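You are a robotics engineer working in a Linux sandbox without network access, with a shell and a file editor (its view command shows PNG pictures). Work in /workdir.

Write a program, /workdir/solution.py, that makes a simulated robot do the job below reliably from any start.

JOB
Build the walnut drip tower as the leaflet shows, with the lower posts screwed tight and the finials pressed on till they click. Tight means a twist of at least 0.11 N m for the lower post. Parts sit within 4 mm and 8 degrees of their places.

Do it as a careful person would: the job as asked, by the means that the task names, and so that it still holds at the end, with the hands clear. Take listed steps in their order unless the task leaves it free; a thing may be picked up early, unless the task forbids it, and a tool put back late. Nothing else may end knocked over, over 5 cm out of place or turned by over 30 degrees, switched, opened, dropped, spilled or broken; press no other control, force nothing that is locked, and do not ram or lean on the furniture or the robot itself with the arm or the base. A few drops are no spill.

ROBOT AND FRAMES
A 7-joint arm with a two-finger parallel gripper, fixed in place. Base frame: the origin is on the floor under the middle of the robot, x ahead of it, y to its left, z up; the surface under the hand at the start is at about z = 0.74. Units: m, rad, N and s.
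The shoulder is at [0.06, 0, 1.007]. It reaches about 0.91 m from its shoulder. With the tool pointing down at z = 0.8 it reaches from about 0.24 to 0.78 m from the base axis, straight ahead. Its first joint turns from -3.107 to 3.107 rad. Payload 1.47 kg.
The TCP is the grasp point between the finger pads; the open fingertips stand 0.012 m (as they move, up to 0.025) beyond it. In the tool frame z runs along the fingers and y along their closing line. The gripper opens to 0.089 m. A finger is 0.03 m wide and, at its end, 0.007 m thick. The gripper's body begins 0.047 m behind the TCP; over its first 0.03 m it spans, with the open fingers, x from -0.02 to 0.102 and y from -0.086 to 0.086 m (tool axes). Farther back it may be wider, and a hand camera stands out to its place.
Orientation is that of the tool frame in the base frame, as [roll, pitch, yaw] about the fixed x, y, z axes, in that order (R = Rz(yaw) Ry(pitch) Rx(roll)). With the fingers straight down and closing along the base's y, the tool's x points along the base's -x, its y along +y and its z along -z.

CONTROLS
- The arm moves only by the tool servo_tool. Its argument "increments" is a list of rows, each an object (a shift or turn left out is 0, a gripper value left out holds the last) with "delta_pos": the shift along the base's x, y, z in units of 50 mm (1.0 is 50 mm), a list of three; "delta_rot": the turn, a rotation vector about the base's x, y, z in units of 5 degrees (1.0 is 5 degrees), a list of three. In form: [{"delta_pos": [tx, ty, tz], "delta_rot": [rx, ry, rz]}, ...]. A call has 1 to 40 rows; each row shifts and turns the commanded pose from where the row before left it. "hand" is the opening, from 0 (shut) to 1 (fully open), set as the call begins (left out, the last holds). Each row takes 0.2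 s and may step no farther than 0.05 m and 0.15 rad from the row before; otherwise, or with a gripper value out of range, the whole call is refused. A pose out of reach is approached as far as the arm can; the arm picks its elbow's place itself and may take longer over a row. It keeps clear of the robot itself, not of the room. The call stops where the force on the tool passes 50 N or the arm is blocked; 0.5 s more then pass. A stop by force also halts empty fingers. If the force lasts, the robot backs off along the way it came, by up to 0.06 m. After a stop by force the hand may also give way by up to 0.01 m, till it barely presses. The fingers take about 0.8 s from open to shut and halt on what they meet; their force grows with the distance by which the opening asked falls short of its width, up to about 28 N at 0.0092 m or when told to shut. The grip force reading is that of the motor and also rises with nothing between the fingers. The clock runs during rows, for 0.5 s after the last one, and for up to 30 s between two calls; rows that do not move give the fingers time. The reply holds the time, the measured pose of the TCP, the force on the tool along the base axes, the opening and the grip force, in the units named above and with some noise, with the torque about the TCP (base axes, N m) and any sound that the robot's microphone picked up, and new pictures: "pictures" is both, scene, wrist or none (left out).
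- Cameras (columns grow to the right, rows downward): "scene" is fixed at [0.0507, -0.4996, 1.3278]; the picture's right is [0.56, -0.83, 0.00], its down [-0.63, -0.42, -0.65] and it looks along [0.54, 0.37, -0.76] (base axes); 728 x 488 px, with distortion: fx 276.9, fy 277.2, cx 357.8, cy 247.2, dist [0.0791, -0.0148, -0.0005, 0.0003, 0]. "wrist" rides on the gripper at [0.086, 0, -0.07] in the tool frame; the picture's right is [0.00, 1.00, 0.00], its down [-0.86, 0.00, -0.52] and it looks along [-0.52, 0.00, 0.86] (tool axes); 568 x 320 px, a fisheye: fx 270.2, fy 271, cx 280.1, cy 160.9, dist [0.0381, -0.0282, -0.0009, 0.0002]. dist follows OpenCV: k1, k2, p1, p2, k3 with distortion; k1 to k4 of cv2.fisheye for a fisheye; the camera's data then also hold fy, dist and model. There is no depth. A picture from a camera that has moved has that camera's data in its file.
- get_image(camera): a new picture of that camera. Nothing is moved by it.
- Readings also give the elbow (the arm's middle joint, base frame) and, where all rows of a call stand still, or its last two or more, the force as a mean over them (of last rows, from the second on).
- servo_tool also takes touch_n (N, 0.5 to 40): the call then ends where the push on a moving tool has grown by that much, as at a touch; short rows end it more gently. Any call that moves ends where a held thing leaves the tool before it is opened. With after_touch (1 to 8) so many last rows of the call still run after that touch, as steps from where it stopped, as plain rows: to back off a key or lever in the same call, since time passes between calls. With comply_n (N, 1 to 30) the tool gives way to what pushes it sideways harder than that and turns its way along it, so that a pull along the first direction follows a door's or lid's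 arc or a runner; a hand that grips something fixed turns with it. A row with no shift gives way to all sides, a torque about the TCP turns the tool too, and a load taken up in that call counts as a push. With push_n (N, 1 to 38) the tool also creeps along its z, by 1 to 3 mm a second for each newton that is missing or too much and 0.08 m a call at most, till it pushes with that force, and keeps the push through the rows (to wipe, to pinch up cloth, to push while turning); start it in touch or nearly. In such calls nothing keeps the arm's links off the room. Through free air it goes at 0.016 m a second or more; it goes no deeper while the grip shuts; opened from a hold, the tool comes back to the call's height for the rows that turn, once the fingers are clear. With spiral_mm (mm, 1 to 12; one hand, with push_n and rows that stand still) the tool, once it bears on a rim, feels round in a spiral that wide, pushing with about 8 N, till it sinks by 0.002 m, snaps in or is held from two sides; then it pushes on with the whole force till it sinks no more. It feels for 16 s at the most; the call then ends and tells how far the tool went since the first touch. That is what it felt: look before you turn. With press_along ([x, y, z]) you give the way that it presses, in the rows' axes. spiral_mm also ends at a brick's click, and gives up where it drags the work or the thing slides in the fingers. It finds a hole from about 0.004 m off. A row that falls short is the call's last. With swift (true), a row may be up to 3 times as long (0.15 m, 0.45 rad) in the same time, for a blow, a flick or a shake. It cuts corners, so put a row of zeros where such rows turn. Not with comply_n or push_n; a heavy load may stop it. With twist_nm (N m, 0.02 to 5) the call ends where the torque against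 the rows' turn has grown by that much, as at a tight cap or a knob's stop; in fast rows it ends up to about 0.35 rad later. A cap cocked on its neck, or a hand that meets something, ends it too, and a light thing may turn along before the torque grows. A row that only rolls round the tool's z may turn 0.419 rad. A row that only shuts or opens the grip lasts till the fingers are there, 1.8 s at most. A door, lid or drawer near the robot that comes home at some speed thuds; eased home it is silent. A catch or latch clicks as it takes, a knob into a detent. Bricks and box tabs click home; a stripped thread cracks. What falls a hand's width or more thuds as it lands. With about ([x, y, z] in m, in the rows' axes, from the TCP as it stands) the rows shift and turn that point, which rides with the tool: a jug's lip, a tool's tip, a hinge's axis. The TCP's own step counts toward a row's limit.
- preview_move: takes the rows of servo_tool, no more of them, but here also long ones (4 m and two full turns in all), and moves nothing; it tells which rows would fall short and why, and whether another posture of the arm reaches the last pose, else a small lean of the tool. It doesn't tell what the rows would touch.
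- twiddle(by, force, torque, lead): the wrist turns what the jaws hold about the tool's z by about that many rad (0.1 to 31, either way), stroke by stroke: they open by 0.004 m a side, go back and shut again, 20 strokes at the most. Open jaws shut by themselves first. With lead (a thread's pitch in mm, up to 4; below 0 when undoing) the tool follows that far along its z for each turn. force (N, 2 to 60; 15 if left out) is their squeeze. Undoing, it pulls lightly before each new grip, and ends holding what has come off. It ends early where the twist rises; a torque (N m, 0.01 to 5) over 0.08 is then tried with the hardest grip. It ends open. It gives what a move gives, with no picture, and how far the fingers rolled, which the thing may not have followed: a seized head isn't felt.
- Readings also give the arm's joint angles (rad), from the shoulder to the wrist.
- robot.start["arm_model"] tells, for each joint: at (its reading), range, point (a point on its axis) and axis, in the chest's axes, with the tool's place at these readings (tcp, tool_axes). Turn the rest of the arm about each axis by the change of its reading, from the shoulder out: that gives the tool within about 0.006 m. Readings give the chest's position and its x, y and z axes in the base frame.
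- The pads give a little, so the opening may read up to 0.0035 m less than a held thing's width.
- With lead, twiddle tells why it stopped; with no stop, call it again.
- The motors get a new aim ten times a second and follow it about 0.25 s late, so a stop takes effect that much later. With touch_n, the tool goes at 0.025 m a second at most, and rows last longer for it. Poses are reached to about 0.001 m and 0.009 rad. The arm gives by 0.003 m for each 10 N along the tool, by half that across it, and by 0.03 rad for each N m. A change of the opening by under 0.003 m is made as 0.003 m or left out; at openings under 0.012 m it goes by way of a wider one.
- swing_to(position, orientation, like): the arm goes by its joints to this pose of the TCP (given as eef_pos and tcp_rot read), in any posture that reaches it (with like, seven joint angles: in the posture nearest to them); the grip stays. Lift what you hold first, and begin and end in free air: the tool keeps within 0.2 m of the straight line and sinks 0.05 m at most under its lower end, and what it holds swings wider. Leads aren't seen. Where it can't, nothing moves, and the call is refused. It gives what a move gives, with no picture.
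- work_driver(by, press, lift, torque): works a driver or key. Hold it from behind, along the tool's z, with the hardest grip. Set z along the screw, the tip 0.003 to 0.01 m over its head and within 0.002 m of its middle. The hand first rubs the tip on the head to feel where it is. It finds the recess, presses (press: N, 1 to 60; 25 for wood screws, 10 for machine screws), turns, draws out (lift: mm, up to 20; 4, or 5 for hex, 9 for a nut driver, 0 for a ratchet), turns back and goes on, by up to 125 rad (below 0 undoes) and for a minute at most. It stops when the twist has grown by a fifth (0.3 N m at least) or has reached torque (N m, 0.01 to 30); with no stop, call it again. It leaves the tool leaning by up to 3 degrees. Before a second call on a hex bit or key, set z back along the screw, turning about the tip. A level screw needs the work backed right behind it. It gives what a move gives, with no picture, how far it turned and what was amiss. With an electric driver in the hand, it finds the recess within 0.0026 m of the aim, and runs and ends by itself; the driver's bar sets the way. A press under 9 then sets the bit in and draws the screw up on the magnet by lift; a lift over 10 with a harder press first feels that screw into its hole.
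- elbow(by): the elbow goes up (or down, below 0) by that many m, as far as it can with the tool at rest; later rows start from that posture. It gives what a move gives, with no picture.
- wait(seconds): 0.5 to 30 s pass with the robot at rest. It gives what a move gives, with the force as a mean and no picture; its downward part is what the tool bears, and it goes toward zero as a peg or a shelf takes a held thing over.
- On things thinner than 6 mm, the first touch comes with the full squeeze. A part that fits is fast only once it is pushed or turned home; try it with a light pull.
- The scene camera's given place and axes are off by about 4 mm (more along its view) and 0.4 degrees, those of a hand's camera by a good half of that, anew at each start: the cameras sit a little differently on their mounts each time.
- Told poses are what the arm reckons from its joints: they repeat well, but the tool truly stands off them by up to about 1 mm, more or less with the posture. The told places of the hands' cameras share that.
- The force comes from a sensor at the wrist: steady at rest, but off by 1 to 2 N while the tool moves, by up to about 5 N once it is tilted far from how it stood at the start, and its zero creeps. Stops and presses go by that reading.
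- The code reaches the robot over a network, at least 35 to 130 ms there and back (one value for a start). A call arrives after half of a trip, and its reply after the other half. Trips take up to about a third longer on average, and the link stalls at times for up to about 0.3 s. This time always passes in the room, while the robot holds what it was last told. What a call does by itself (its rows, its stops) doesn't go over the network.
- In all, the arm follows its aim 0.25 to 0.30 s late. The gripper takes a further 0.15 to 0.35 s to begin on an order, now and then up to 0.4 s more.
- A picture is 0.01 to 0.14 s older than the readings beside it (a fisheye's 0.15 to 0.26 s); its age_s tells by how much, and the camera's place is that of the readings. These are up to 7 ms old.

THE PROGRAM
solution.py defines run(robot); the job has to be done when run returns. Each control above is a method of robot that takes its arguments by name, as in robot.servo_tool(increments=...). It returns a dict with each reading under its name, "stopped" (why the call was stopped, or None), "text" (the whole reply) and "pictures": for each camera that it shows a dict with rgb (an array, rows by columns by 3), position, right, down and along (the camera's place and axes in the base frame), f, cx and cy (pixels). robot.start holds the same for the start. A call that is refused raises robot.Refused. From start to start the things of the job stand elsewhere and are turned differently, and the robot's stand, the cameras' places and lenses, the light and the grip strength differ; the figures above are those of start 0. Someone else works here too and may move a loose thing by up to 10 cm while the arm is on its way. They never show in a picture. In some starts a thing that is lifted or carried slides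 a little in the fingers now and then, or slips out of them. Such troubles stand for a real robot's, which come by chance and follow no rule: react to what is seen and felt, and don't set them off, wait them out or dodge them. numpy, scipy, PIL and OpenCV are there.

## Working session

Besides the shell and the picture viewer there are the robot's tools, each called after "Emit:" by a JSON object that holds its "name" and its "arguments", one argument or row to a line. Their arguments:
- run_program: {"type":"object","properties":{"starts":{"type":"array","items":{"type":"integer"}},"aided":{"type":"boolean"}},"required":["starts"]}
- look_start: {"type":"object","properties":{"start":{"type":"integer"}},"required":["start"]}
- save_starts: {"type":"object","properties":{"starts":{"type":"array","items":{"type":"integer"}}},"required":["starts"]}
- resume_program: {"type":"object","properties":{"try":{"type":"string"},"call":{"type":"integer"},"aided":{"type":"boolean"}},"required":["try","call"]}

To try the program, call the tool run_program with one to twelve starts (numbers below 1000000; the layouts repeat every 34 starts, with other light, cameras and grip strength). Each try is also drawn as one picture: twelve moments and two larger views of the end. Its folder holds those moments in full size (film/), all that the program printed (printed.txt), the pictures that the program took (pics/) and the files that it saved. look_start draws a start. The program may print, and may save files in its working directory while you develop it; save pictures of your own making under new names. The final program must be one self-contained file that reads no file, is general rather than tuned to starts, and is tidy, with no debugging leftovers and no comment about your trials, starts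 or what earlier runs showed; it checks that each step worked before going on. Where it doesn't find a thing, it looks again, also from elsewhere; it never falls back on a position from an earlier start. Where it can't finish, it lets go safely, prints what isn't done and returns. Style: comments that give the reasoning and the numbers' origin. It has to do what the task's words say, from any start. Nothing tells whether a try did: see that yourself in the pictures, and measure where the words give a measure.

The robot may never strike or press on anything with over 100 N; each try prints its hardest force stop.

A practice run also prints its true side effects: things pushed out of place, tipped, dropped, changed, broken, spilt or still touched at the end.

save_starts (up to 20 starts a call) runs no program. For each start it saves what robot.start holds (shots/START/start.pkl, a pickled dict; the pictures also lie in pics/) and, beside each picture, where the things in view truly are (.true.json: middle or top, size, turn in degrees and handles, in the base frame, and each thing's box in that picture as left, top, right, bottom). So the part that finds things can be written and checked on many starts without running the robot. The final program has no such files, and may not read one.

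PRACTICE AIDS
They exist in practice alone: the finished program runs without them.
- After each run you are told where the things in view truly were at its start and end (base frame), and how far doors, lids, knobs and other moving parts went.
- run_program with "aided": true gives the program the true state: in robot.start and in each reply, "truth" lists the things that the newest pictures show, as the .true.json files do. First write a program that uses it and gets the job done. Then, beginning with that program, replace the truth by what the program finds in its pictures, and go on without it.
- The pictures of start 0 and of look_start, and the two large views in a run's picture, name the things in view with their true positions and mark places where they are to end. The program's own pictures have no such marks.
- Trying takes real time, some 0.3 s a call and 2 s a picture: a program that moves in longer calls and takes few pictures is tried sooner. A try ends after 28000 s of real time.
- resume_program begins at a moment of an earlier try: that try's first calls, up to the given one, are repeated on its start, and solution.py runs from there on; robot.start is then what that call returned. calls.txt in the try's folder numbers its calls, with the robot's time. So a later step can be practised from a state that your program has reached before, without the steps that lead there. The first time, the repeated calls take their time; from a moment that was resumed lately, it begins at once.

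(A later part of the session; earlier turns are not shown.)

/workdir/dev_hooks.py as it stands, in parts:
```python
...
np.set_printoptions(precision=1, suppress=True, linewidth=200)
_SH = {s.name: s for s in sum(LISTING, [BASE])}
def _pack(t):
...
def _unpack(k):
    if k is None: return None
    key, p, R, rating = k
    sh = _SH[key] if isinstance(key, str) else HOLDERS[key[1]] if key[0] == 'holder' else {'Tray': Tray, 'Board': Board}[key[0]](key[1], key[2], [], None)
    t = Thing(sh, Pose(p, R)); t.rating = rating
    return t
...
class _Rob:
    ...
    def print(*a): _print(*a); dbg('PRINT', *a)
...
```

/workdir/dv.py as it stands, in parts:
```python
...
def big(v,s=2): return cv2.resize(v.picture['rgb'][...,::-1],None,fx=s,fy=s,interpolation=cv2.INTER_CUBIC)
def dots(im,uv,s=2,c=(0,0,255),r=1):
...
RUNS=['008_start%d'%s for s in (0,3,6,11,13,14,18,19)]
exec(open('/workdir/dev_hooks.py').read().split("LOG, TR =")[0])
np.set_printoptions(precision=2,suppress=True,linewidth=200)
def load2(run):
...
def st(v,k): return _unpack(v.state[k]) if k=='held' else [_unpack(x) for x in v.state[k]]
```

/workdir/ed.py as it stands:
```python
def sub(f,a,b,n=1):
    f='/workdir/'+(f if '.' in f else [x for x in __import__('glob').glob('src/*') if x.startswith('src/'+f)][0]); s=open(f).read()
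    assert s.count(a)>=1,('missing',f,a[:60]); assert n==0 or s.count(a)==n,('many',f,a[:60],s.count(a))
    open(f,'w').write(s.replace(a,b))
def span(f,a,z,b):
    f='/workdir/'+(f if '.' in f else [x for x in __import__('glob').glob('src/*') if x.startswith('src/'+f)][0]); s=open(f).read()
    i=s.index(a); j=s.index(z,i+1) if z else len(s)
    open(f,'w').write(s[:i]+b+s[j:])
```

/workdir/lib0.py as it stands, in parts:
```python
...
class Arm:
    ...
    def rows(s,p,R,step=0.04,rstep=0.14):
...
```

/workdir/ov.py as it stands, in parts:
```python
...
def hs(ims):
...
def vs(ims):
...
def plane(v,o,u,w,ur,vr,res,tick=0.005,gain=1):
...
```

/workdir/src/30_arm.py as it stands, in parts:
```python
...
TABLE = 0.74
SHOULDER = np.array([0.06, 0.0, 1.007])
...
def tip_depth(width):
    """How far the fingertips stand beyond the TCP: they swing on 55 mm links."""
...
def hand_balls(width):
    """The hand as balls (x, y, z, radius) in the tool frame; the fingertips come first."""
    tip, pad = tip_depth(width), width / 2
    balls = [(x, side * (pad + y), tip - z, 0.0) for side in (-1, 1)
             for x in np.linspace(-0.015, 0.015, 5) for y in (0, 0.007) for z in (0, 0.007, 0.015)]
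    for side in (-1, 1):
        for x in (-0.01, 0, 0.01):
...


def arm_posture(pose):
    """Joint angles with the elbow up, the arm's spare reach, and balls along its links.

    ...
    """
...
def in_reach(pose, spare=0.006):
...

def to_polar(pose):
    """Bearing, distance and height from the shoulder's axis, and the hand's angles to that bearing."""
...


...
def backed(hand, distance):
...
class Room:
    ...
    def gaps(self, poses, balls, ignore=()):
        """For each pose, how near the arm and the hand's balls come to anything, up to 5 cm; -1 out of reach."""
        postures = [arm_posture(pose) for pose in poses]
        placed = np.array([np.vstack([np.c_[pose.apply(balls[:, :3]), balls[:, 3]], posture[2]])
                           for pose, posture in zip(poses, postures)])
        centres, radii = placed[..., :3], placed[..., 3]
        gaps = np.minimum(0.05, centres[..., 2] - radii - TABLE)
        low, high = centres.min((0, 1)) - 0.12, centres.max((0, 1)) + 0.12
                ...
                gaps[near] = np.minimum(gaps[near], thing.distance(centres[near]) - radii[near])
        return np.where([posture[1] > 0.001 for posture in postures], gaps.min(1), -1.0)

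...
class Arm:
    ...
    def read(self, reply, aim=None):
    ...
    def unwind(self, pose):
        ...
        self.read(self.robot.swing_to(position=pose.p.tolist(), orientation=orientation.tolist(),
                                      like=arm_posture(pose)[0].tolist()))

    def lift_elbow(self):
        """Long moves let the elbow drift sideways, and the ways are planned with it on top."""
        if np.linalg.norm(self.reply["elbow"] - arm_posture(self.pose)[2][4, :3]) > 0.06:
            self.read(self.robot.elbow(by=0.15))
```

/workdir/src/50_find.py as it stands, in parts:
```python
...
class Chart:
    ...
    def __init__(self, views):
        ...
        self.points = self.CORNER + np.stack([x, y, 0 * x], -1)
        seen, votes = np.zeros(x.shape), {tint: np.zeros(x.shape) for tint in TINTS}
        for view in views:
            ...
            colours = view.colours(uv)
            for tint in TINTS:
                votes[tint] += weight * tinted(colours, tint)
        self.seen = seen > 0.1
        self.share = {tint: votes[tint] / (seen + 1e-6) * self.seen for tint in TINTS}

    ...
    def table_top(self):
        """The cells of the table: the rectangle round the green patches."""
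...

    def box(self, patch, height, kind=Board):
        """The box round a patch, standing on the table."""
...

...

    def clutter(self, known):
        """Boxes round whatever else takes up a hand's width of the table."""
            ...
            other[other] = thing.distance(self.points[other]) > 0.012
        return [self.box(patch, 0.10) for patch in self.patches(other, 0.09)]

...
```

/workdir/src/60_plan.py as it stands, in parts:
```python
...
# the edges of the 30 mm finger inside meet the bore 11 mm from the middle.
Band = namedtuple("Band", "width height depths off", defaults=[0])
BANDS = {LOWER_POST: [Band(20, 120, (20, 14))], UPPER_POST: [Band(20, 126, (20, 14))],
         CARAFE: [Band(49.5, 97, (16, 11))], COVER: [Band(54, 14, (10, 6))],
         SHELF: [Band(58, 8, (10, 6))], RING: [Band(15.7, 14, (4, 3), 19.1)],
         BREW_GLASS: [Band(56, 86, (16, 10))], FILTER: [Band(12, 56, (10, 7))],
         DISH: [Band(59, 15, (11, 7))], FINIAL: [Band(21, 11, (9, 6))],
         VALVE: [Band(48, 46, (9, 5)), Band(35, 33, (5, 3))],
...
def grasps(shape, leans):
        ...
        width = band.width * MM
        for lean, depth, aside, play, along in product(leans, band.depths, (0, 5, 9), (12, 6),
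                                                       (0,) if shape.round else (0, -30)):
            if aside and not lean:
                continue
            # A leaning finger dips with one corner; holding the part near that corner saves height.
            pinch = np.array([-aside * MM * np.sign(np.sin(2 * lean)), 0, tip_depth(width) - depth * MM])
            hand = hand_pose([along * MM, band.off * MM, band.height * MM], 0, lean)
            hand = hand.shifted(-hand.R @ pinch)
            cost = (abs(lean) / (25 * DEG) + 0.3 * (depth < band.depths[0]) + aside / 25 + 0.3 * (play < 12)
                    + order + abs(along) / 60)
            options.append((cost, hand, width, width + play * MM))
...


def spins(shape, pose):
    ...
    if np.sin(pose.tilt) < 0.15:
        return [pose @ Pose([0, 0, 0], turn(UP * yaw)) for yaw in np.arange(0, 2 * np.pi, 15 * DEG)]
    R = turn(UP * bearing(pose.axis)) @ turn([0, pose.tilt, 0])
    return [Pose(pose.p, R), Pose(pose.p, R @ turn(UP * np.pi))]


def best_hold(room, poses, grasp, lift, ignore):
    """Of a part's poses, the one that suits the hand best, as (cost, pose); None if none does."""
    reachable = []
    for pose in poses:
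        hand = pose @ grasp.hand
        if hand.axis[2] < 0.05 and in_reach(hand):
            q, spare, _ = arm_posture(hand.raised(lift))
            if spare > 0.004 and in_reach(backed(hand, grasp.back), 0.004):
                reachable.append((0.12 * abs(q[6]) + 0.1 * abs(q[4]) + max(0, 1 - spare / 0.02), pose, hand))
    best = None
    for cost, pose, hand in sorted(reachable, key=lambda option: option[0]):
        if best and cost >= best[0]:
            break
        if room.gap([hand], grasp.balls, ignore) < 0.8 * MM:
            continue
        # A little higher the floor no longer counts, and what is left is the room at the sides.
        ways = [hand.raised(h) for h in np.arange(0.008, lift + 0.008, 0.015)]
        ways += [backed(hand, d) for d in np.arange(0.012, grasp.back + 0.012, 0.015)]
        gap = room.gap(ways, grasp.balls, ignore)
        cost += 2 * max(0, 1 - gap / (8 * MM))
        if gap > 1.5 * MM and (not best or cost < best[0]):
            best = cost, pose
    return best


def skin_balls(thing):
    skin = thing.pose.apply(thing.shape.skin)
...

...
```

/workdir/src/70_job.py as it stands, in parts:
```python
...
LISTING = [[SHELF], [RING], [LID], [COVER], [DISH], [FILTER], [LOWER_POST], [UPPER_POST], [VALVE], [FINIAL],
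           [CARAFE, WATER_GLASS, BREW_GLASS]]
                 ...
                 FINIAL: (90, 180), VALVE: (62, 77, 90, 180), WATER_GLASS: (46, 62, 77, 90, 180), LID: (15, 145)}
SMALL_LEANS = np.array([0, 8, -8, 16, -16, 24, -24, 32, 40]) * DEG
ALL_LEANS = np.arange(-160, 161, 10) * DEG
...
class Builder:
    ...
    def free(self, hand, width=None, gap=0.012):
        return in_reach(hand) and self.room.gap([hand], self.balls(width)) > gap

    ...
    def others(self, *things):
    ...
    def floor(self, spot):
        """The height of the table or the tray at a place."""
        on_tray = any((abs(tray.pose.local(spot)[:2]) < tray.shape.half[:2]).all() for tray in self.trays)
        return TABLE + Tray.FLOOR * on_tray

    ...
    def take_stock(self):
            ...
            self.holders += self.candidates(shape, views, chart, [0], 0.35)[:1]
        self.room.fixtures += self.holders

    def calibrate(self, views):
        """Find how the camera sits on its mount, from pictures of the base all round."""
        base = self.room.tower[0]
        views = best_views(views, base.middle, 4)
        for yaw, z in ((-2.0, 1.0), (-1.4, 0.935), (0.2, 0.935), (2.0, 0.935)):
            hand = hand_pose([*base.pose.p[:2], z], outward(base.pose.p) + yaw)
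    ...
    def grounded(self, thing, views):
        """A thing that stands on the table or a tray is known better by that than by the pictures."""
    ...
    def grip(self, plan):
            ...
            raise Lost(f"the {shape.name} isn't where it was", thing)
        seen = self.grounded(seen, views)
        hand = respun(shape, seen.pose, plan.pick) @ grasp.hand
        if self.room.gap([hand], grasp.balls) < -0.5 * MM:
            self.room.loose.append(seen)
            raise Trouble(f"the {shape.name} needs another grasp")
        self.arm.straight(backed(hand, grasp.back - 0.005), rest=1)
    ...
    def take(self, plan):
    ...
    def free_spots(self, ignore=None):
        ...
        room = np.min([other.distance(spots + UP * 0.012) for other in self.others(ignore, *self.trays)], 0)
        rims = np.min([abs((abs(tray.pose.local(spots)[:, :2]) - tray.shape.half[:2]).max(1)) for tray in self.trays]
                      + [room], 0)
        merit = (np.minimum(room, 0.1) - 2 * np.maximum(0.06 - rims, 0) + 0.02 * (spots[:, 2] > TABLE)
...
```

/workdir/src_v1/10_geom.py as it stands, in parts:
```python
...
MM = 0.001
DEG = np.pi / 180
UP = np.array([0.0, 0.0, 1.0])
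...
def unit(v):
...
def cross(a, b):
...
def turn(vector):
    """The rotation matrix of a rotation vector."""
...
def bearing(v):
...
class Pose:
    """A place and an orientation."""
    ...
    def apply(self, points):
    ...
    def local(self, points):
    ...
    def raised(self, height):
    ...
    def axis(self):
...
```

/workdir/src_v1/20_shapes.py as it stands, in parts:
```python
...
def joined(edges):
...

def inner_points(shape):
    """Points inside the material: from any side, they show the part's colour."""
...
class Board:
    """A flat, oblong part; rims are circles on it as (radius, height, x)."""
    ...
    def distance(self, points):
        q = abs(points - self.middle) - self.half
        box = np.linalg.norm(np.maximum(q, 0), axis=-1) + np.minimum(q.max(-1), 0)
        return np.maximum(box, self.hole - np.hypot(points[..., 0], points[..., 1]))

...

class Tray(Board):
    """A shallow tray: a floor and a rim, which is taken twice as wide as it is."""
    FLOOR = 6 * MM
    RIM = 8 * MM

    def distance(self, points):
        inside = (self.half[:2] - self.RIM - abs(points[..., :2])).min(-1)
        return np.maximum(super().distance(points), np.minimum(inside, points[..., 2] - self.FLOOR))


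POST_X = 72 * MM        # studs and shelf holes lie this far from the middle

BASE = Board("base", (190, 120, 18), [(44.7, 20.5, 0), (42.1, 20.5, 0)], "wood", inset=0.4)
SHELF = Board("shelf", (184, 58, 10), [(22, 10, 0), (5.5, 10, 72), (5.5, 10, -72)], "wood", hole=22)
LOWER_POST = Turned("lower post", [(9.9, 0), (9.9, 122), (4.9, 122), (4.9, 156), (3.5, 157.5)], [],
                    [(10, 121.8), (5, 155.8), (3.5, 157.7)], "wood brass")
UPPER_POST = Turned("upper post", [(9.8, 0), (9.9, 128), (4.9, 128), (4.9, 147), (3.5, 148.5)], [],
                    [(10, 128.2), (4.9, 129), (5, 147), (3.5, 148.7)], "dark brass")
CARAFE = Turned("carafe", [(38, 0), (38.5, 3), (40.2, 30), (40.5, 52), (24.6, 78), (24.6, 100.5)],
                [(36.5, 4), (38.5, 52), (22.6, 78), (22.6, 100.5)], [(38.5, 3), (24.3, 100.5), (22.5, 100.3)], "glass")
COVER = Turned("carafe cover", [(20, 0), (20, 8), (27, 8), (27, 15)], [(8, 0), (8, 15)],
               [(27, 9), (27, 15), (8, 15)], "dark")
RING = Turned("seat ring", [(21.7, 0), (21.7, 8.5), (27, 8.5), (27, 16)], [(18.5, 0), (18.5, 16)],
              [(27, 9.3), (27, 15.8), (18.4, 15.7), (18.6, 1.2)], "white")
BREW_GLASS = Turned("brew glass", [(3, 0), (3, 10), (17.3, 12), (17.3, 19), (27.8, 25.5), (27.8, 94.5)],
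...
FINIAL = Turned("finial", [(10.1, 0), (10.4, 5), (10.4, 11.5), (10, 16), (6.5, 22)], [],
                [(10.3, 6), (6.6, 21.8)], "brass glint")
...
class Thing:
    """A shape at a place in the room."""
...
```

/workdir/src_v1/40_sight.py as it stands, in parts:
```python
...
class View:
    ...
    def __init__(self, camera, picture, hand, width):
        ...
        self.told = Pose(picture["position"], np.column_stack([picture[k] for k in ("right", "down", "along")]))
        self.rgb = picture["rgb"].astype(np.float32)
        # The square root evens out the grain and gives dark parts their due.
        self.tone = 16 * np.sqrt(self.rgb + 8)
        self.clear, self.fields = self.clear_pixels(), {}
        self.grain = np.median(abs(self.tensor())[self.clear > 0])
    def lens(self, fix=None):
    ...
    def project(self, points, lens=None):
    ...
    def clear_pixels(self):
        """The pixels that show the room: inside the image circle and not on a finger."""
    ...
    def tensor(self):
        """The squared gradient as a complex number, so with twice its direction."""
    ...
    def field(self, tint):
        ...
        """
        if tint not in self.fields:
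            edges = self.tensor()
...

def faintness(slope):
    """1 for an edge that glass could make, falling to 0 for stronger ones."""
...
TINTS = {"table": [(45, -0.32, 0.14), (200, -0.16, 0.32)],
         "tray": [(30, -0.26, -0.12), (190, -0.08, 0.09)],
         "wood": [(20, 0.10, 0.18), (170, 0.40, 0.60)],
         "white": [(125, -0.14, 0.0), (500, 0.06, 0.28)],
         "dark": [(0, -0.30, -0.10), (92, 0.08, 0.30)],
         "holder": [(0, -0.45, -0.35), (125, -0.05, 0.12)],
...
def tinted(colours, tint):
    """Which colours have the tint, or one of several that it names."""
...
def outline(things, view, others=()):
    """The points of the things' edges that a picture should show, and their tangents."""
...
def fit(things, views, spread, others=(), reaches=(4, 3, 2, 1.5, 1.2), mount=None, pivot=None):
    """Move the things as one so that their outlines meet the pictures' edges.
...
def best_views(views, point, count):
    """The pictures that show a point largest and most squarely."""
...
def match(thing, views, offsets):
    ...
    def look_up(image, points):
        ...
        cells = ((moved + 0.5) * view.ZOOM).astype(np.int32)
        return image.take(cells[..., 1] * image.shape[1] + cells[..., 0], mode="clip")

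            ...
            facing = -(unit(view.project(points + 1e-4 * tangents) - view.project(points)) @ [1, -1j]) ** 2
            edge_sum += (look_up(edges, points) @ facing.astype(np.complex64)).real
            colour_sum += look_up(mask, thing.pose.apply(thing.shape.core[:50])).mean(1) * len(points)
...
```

View /workdir/v/f0.png

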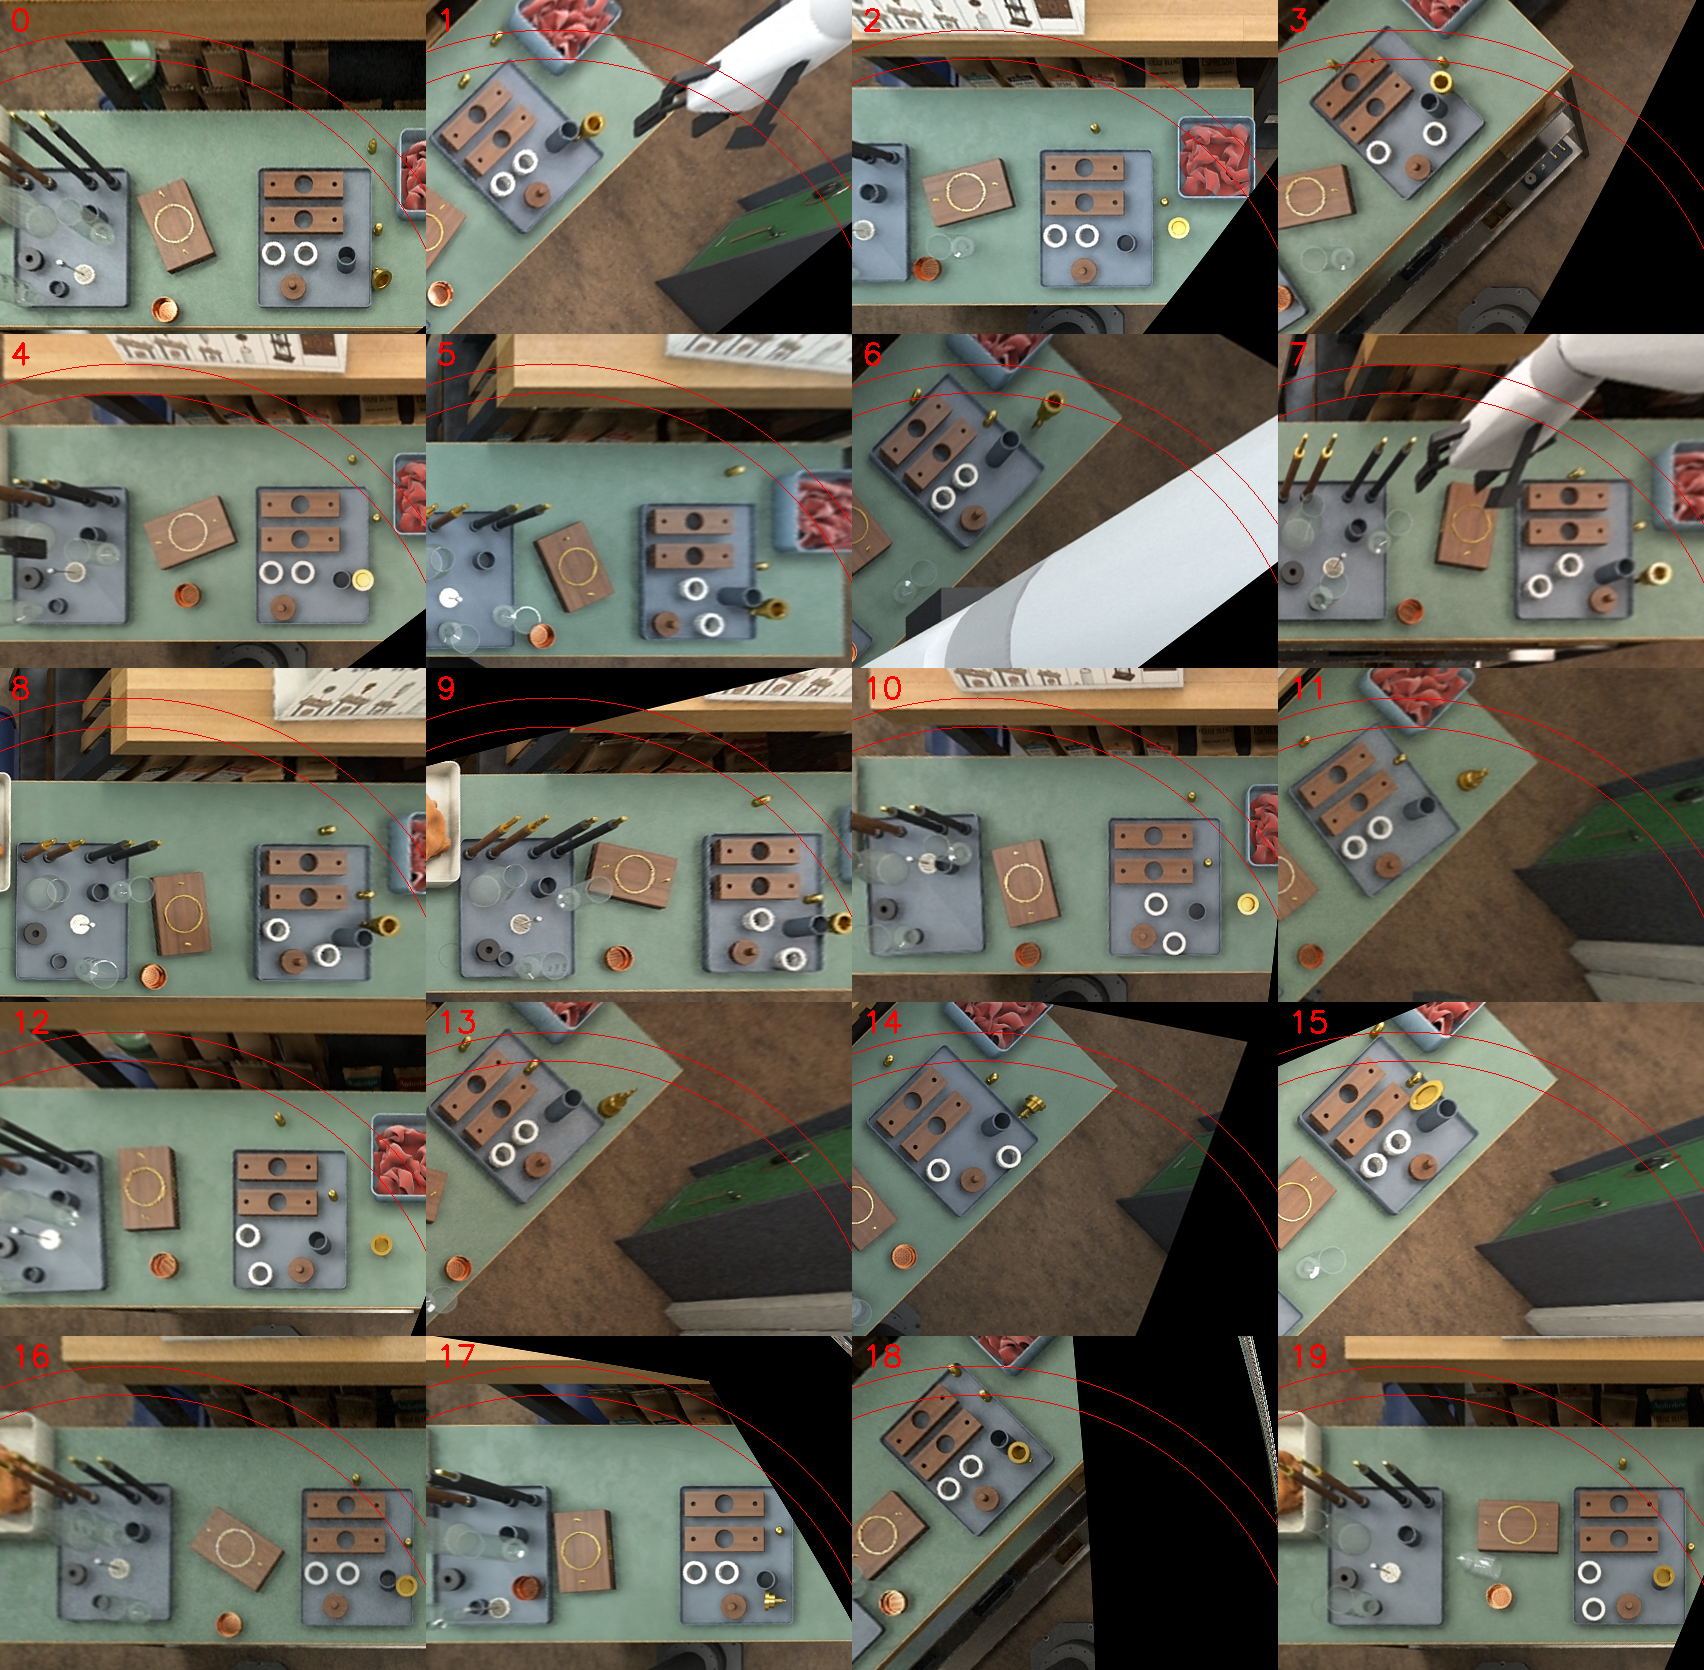

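View /workdir/v/f1.png

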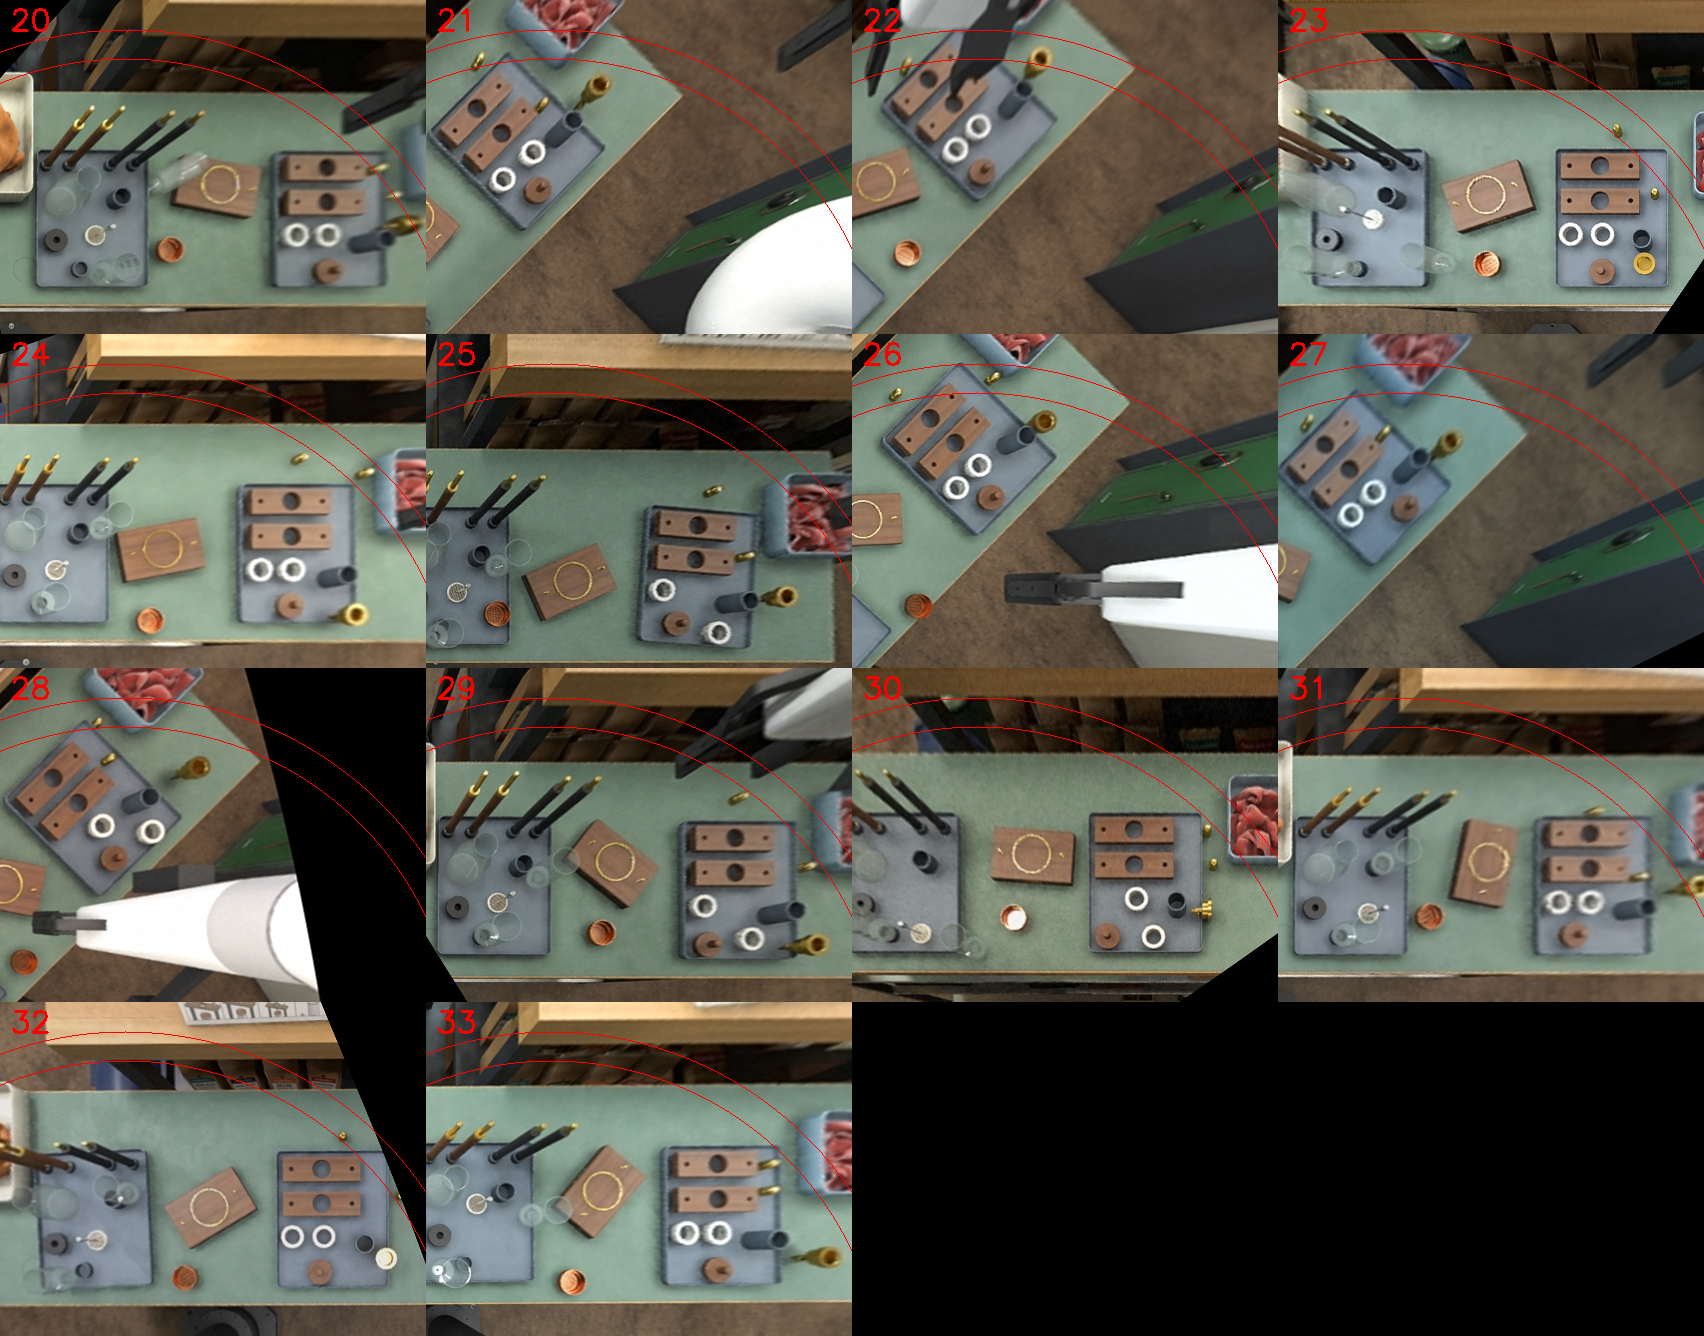

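```bash
cd /workdir; cat > /tmp/b.py <<'E'
exec(open('/workdir/ov.py').read())
cam,V=load2('015_start6')
tr=st(V[-1],'fixtures')[1]
print(tr.pose.p,tr.shape.half)
ims=[]
for cx,cy in ((1,1),(1,-1),(-1,-1),(-1,1)):
    p=tr.pose.apply(tr.shape.half*[cx,cy,2])
    vv=best_views(V,p,4)
    ims.append(hs([plane(v,p,tr.pose.R[:,0]*cx,tr.pose.R[:,1]*cy,(-.03,.01),(-.03,.01),.00011,tick=.002) for v in vv]))
    print([(v.n,(tr.pose.local(v.lens().p)-tr.pose.local(p))*[cx,cy,1]*1000) for v in vv])
cv2.imwrite('v/a.png',vs(ims))
E
python3 /tmp/b.py
```

```text
[0.69 0.06 0.74] [0.14 0.17 0.01]
[(241, array([ -3.27, -85.97, 218.24])), (242, array([  20.98, -156.33,  163.74])), (247, array([  34.45, -157.9 ,  166.62])), (232, array([  56.65, -158.02,  149.68]))]
[(231, array([  47.53, -104.11,  208.58])), (242, array([  20.98, -176.72,  163.74])), (247, array([  34.45, -175.15,  166.62])), (232, array([  56.65, -175.02,  149.68]))]
[(140, array([ 137.33, -107.54,  193.11])), (135, array([ 137.99, -108.08,  197.51])), (8, array([ 79.39,  51.33, 406.55])), (116, array([  42.94, -145.31,  376.15]))]
[(47, array([137.73,  61.46, 234.4 ])), (19, array([161.31,  -5.09, 259.91])), (17, array([  90.46, -147.97,  324.79])), (7, array([ 63.21, -90.64, 406.86]))]
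```

View /workdir/v/a.png

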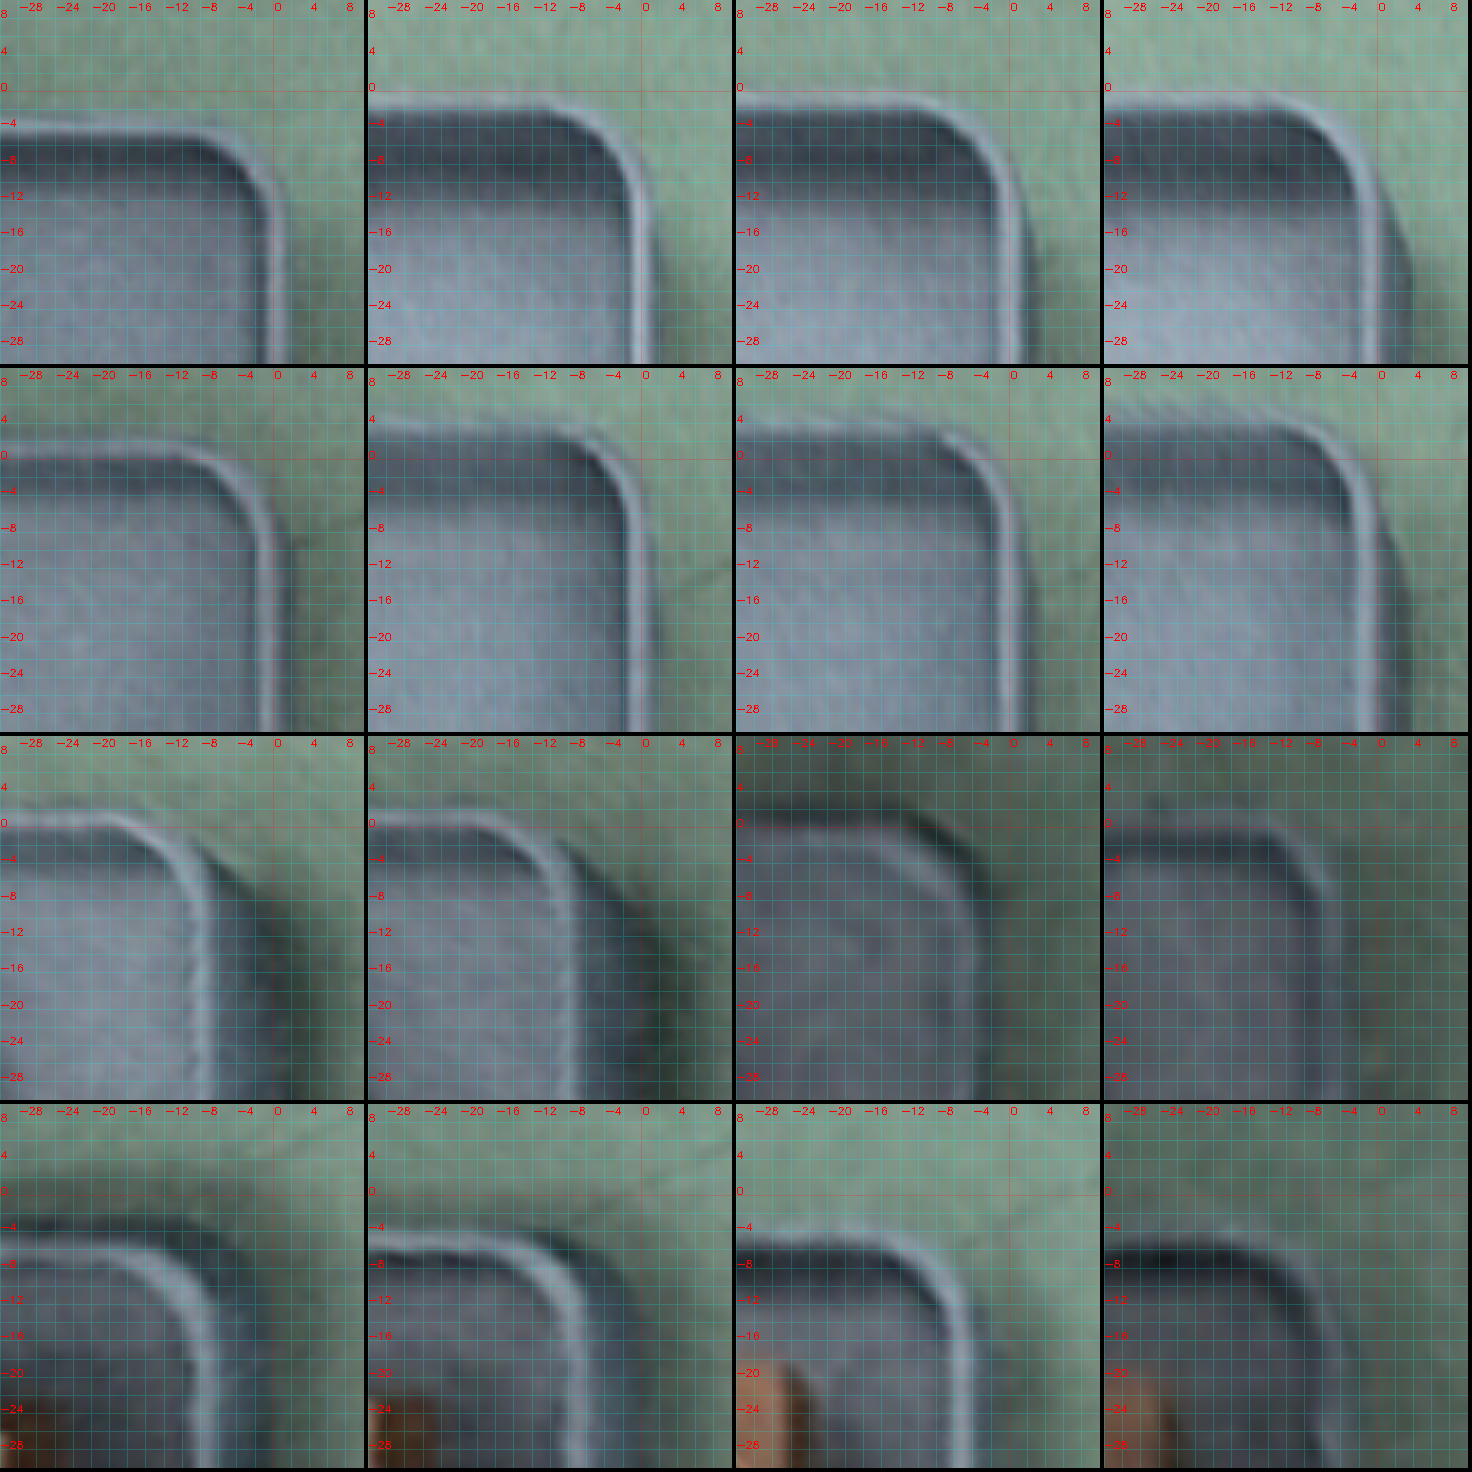

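```bash
cd /workdir; cat > /tmp/e.py <<'E'
from ed import *
span('20','class Tray(Board):','POST_X =','''class Tray(Board):
    """A shallow tray: a floor within a thin rim with round corners."""
    FLOOR = 6 * MM
    RIM = 2.5 * MM
    CORNER = 12 * MM

    def beyond(self, points):
        """How far points lie outside the rim, seen from above."""
        q = abs(points[..., :2]) - self.half[:2] + self.CORNER
        return from_box(q) - self.CORNER

    def distance(self, points):
        beyond, z = self.beyond(points), points[..., 2]
        return np.minimum(from_box(np.stack([abs(beyond + self.RIM / 2) - self.RIM / 2, z - self.height], -1)),
                          from_box(np.stack([beyond, z - self.FLOOR], -1)))

    def contour(self, eye):
        points, tangents = self.edges
        straight = (abs(points[:, :2]) < self.half[:2] - self.CORNER).any(1)
        points, tangents = points[straight], tangents[straight]
        return joined([(points, tangents), (points + self.RIM * np.cross(UP, tangents), tangents)])


''')
sub('20','''        q = abs(points - self.middle) - self.half
        box = np.linalg.norm(np.maximum(q, 0), axis=-1) + np.minimum(q.max(-1), 0)
        return np.maximum(box, self.hole - np.hypot(points[..., 0], points[..., 1]))''','''        box = from_box(abs(points - self.middle) - self.half)
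        return np.maximum(box, self.hole - np.hypot(points[..., 0], points[..., 1]))''')
sub('20','def inner_points(shape):','''def from_box(beyond):
    """The signed distance from a box, given how far points lie beyond its faces."""
    return np.linalg.norm(np.maximum(beyond, 0), axis=-1) + np.minimum(beyond.max(-1), 0)


def inner_points(shape):''')
sub('20','SHELF = Board(','TRAY = Tray("tray", (269, 326.5, 18), [], "tray")\nSHELF = Board(')

sub('30','''    balls = [(x, side * (pad + y), tip - z, 0.0) for side in (-1, 1)
             for x in np.linspace(-0.015, 0.015, 5) for y in (0, 0.007) for z in (0, 0.007, 0.015)]
''','''    # Along their edges the points are so close that a tray's rim can't pass between them.
    edges = [(x, 0) for x in np.linspace(-0.015, 0.015, 9)] + list(product((-0.015, 0.015), np.arange(4, 21, 4) * MM))
    balls = [(x, side * (pad + y), tip - z, 0.0) for side in (-1, 1)
             for x, z in edges + [(0, 0.007), (0, 0.014)] for y in (0, 0.007 + z / 6)]
''')
span('30','def arm_posture(pose):','def to_polar(pose):','''def postures(poses):
    """For each pose: the joint angles with the elbow up, the arm's spare reach, and balls along its links.

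    Link lengths are those of robot.start["arm_model"]. The wrist lies 0.247 m
    behind the TCP and 0.076 m to the side, in the plane of forearm and tool.
    """
    def dot(a, b):
        return (a * b).sum(1)

    def link(slope):
        return out * np.sin(slope)[:, None] + UP * np.cos(slope)[:, None]

    upper, fore = np.hypot(0.0525, 0.293), np.hypot(0.0775, 0.3425)
    p, x, z = np.array([(pose.p - SHOULDER, pose.R[:, 0], pose.axis) for pose in poses]).swapaxes(0, 1)
    forearm = unit(p * [1, 1, 0])
    for _ in range(8):
        side = unit(forearm - dot(forearm, z)[:, None] * z)
        wrist = p - 0.247 * z - 0.076 * side
        out, span = unit(wrist * [1, 1, 0]), np.linalg.norm(wrist, axis=1)
        slope, d = np.arccos(wrist[:, 2] / span), np.clip(span, 0.06, upper + fore)
        first = slope - np.arccos(np.minimum(1, (upper ** 2 + d * d - fore ** 2) / (2 * upper * d)))
        second = slope + np.arccos(np.minimum(1, (fore ** 2 + d * d - upper ** 2) / (2 * fore * d))) + 0.2225
        before, forearm = forearm, link(second)
    normal, hinge = np.cross(UP, out), np.cross(side, z)
    q = np.array([bearing(out.T), first - 0.1773, 0 * first, second - first + 0.1773,
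                  np.arctan2(dot(np.cross(normal, hinge), forearm), dot(normal, hinge)),
                  np.arccos(np.clip(dot(forearm, z), -1, 1)), np.arctan2(dot(np.cross(side, x), z), dot(side, x))])
    # Keep off the joints' limits and the straight wrist, where the arm has to whirl.
    usable = ((q[3] < 3.08) & (abs(q[4]) < 1.9) & (q[5] > 0.3) & (q[5] < 2.9) & (abs(q[6]) < 2.9)
              & (dot(before, forearm) > np.cos(0.05)))
    elbow = upper * link(first)
    links = SHOULDER + np.concatenate([np.linspace(0 * elbow, elbow, 5, axis=1), np.linspace(elbow, wrist, 7, axis=1)], 1)
    return Postures(q.T, np.where(usable, upper + fore - span, -1.0), np.dstack([links, np.full(links.shape[:2], 0.07)]))


Postures = namedtuple("Postures", "angles spare links")


''')
sub('30','''        postures = [arm_posture(pose) for pose in poses]
        placed = np.array([np.vstack([np.c_[pose.apply(balls[:, :3]), balls[:, 3]], posture[2]])
                           for pose, posture in zip(poses, postures)])
        centres, radii = placed[..., :3], placed[..., 3]
''','''        arm = postures(poses)
        centres = np.hstack([[pose.apply(balls[:, :3]) for pose in poses], arm.links[..., :3]])
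        radii = np.hstack([np.tile(balls[:, 3], (len(poses), 1)), arm.links[..., 3]])
''')
sub('30','np.where([posture[1] > 0.001 for posture in postures], gaps.min(1), -1.0)','np.where(arm.spare > 0.001, gaps.min(1), -1.0)')
sub('30','like=arm_posture(pose)[0].tolist()','like=postures([pose]).angles[0].tolist()')
sub('30','arm_posture(self.pose)[2][4, :3]','postures([self.pose]).links[0, 4, :3]')

sub('40','''        self.rgb = picture["rgb"].astype(np.float32)
''','''        self.rgb = picture["rgb"]
''')
sub('40','16 * np.sqrt(self.rgb + 8)','16 * np.sqrt(self.rgb + np.float32(8))')
sub('40','self.clear, self.fields = self.clear_pixels(), {}','self.clear, self.tint, self.fields = self.clear_pixels(), None, None')
span('40','        if tint not in self.fields:','def faintness','''        if tint != self.tint:
            edges = self.tensor()
            square = abs(edges)
            edges *= self.clear / (square + 3 * self.grain)
            if tint == "glass":
                edges *= faintness(np.sqrt(ndimage.maximum_filter(square, 3)))
            edges = cv2.resize(np.dstack([edges.real, edges.imag]) * 127, None, fx=self.ZOOM, fy=self.ZOOM)
            mask = self.clear * tinted(self.rgb * self.camera.gain, tint)
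            self.tint = tint
            self.fields = np.rint(edges).astype(np.int8), np.kron(mask, np.ones((self.ZOOM,) * 2, np.uint8))
        return self.fields


''')
sub('40','''        return image.take(cells[..., 1] * image.shape[1] + cells[..., 0], mode="clip")''',
'''        rows = image.reshape(image.shape[0] * image.shape[1], -1)
        return rows.take(cells[..., 1] * image.shape[1] + cells[..., 0], 0, mode="clip").reshape(len(offsets), -1)''')
sub('40','''            edge_sum += (look_up(edges, points) @ facing.astype(np.complex64)).real''',
'''            edge_sum += look_up(edges, points) @ np.c_[facing.real, -facing.imag].astype(np.float32).ravel() / 127''')

sub('50','''        seen, votes = np.zeros(x.shape), {tint: np.zeros(x.shape) for tint in TINTS}''','''        seen, votes = np.zeros(x.shape), {tint: np.zeros(x.shape, np.float32) for tint in TINTS}''')
sub('50','''        self.share = {tint: votes[tint] / (seen + 1e-6) * self.seen for tint in TINTS}''','''        for tint in TINTS:
            votes[tint] *= self.seen / (seen + 1e-6)
        self.share = votes''')
span('50','    def box(self, patch','    def clutter(','''    def rectangle(self, patch):
        """The pose of the rectangle round a patch, with y along its length, and its size."""
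        (y, x), (along_y, along_x), angle = cv2.minAreaRect(patch)
        yaw = (90 * (along_x > along_y) - angle) * DEG
        return (Pose([*self.CORNER[:2] + self.CELL * np.array([x, y]), TABLE], turn(UP * yaw)),
                np.sort([along_x, along_y]) * self.CELL)

    def trays(self):
        patches = self.patches((self.share["tray"] > 0.4) & self.table_top(), 0.009)
        return [Thing(TRAY, pose) for pose, size in map(self.rectangle, patches)
                if abs(size - 2 * TRAY.half[:2]).max() < 0.06]

''')
sub('50','''        return [self.box(patch, 0.10) for patch in self.patches(other, 0.09)]''','''        return [Thing(Board("bin", [*size / MM, 100], [], None), pose)
                for pose, size in map(self.rectangle, self.patches(other, 0.09))]''')

span('60','def best_hold(','def skin_balls','''def best_hold(room, poses, grasp, lift, ignore):
    """Of a part's poses, the one that suits the hand best, as (cost, pose); None if none does."""
    hands = [pose @ grasp.hand for pose in poses]
    arm = postures(hands)
    costs = 0.12 * abs(arm.angles[:, 6]) + 0.1 * abs(arm.angles[:, 4]) + np.maximum(0, 1 - arm.spare / 0.02)
    usable = [k for k in np.argsort(costs) if arm.spare[k] > 0.003 and hands[k].axis[2] < 0.05]
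    if not usable:
        return None
    best = None
    for k in np.array(usable)[room.gaps([hands[k] for k in usable], grasp.balls, ignore) > 0.8 * MM]:
        if best and costs[k] >= best[0]:
            break
        # A little higher the floor no longer counts, and what is left is the room at the sides.
        ways = [hands[k].raised(h) for h in np.linspace(0.008, lift, int(lift / 0.012) + 2)]
        ways += [backed(hands[k], d) for d in np.linspace(0.012, grasp.back, int(grasp.back / 0.012) + 1)]
        gap = room.gap(ways, grasp.balls, ignore)
        cost = costs[k] + 2 * max(0, 1 - gap / (8 * MM))
        if gap > 0.8 * MM and (not best or cost < best[0]):
            best = cost, poses[k]
    return best


''')
sub('60','np.arange(0, 2 * np.pi, 15 * DEG)]\n    R =','np.arange(0, 6.2, 7.5 * DEG)]\n    R =')
sub('60','''        for lean, depth, aside, play, along in product(leans, band.depths, (0, 5, 9), (12, 6),
                                                       (0,) if shape.round else (0, -30)):
            if aside and not lean:
                continue
            # A leaning finger dips with one corner; holding the part near that corner saves height.
            pinch = np.array([-aside * MM * np.sign(np.sin(2 * lean)), 0, tip_depth(width) - depth * MM])
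''','''        for lean, depth, aside, play, along in product(leans, band.depths, band.asides, (12, 6),
                                                       (0,) if shape.round else (0, -30)):
            # Off the middle of the pads, the fingers keep away from a wall, or their lower corner from the floor.
            pinch = np.array([aside * MM, 0, tip_depth(width) - depth * MM])
''')
sub('60','''            cost = (abs(lean) / (25 * DEG) + 0.3 * (depth < band.depths[0]) + aside / 25 + 0.3 * (play < 12)
                    + order + abs(along) / 60)''','''            cost = (abs(lean) / (25 * DEG) + 0.3 * band.depths.index(depth) + abs(aside / 12) ** 2 + 0.3 * (play < 12)
                    + order + abs(along) / 60)''')
sub('60','Band = namedtuple("Band", "width height depths off", defaults=[0])','Band = namedtuple("Band", "width height depths asides off", defaults=[(0, 5, -5, 9, -9), 0])')
sub('60','Band(15.7, 14, (4, 3), 19.1)','Band(15.7, 14, (4, 3), (0,), 19.1)')
sub('60','FINIAL: [Band(21, 11, (9, 6))],','\n         FINIAL: [Band(21, 11, (9, 6)), Band(21, 14, (6, 4, 2.5), (0, 6, -6, 9, -9, -11, -13))],')

sub('70','return in_reach(hand) and self.room.gap([hand], self.balls(width)) > gap','return postures([hand]).spare[0] > 0.006 and self.room.gap([hand], self.balls(width)) > gap')
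sub('70','SMALL_LEANS = np.array([0, 8, -8, 16, -16, 24, -24, 32, 40]) * DEG','SMALL_LEANS = np.array([0, 8, -8, 16, -16, 24, -24, 32, 38, 44, 50]) * DEG')
sub('70','''        on_tray = any((abs(tray.pose.local(spot)[:2]) < tray.shape.half[:2]).all() for tray in self.trays)
        return TABLE + Tray.FLOOR * on_tray''','''        return TABLE + TRAY.FLOOR * any(TRAY.beyond(tray.pose.local(spot)) < 0 for tray in self.trays)''')
sub('70','''        self.room.fixtures += self.holders
''','''        self.room.fixtures += self.holders
        for tray in self.trays:
            self.refit_tray(tray, views, 0.005, (6, 4, 3, 2, 1.5))

    def refit_tray(self, tray, views, spread, reaches):
        tray.pose = fit([tray], views, [spread, spread, 0, 0, 0, 4 * spread], self.others(tray), reaches)[0][0].pose
''')
sub('70','''        rims = np.min([abs((abs(tray.pose.local(spots)[:, :2]) - tray.shape.half[:2]).max(1)) for tray in self.trays]
                      + [room], 0)''','''        rims = np.min([abs(TRAY.beyond(tray.pose.local(spots))) for tray in self.trays] + [room], 0)''')
sub('70','''        seen = self.grounded(seen, views)
''','''        seen = self.grounded(seen, views)
        for tray in self.trays:
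            if abs(TRAY.beyond(tray.pose.local(seen.middle))) < shape.radius + 0.025:
                self.refit_tray(tray, views, 0.001, (3, 2, 1.5))
''')
E
python3 /tmp/e.py; grep -n "in_reach\|arm_posture" src/*.py dev_hooks.py
python3 - <<'E'
s=open('/workdir/dev_hooks.py').read()
s=s.replace("_SH = {s.name: s for s in sum(LISTING, [BASE])}","_SH = {s.name: s for s in sum(LISTING, [BASE, TRAY])}")
s=s.replace("    t = Thing(sh, Pose(p, R)); t.rating","    if type(sh) is Tray and sh is not TRAY:\n        R = R @ turn(UP * np.pi / 2 * (sh.half[0] > sh.half[1])); sh = TRAY\n    t = Thing(sh, Pose(p, R)); t.rating")
open('/workdir/dev_hooks.py','w').write(s)
E
cat > /tmp/b.py <<'E'
exec(open('/workdir/ov.py').read())
cam,V=load2('015_start6')
F=st(V[-1],'fixtures'); tr=F[1]; L=st(V[16],'loose')
S=[v for v in V if 'survey<take_stock' in v.tag]
for name,vv,sp,re in (('survey',S,.005,(6,4,3,2,1.5)),('close',[v for v in V if v.n in(231,232)],.003,(6,4,3,2,1.5)),('close',[v for v in V if v.n in(241,242)],.003,(6,4,3,2,1.5)),('close',[v for v in V if v.n in(215,216)],.003,(6,4,3,2,1.5)),('all',V[::2],.005,(6,4,3,2,1.5))):
    t0=time.time(); (m,),sup=fit([tr],vv,[sp,sp,0,0,0,4*sp],L,re); print(name,tr.pose.local(m.pose.p)*1000,(m.pose.yaw-tr.pose.yaw)/DEG,sup,time.time()-t0)
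E
python3 /tmp/b.py
```

```text
survey [ 0.92 -4.35  0.  ] 0.011837994956965836 0.521505488554639 0.4966919422149658
close [ 1.18 -0.14  0.  ] -0.04079394820896808 0.5487920099554648 0.08923649787902832
close [0.48 0.73 0.  ] -0.05069705945688057 0.6068878309214214 0.08289146423339844
close [6.17 0.69 0.  ] 0.02909158280820283 0.4041985159139074 0.08142781257629395
all [0.82 0.48 0.  ] 0.05715654943394238 0.45085718367142125 2.1587109565734863
```

```bash
cd /workdir; cat > /tmp/b.py <<'E'
exec(open('/workdir/ov.py').read())
cam,V=load2('015_start6')
F=st(V[-1],'fixtures'); tr=F[1]; L=st(V[16],'loose')
tr=Thing(TRAY,tr.pose@Pose([.0024,-.0025,0]))
ims=[]
for v in V:
    if v.n in (232,216,7,8):
        im=big(v,3); pts,_=outline([tr],v,L); dots(im,v.project(pts),3,(0,0,255),1); ims.append(im[:, 400:1400])
cv2.imwrite('v/a.png',vs([hs(ims[:2]),hs(ims[2:])]))
E
python3 /tmp/b.py
```

```text
(no output)
```

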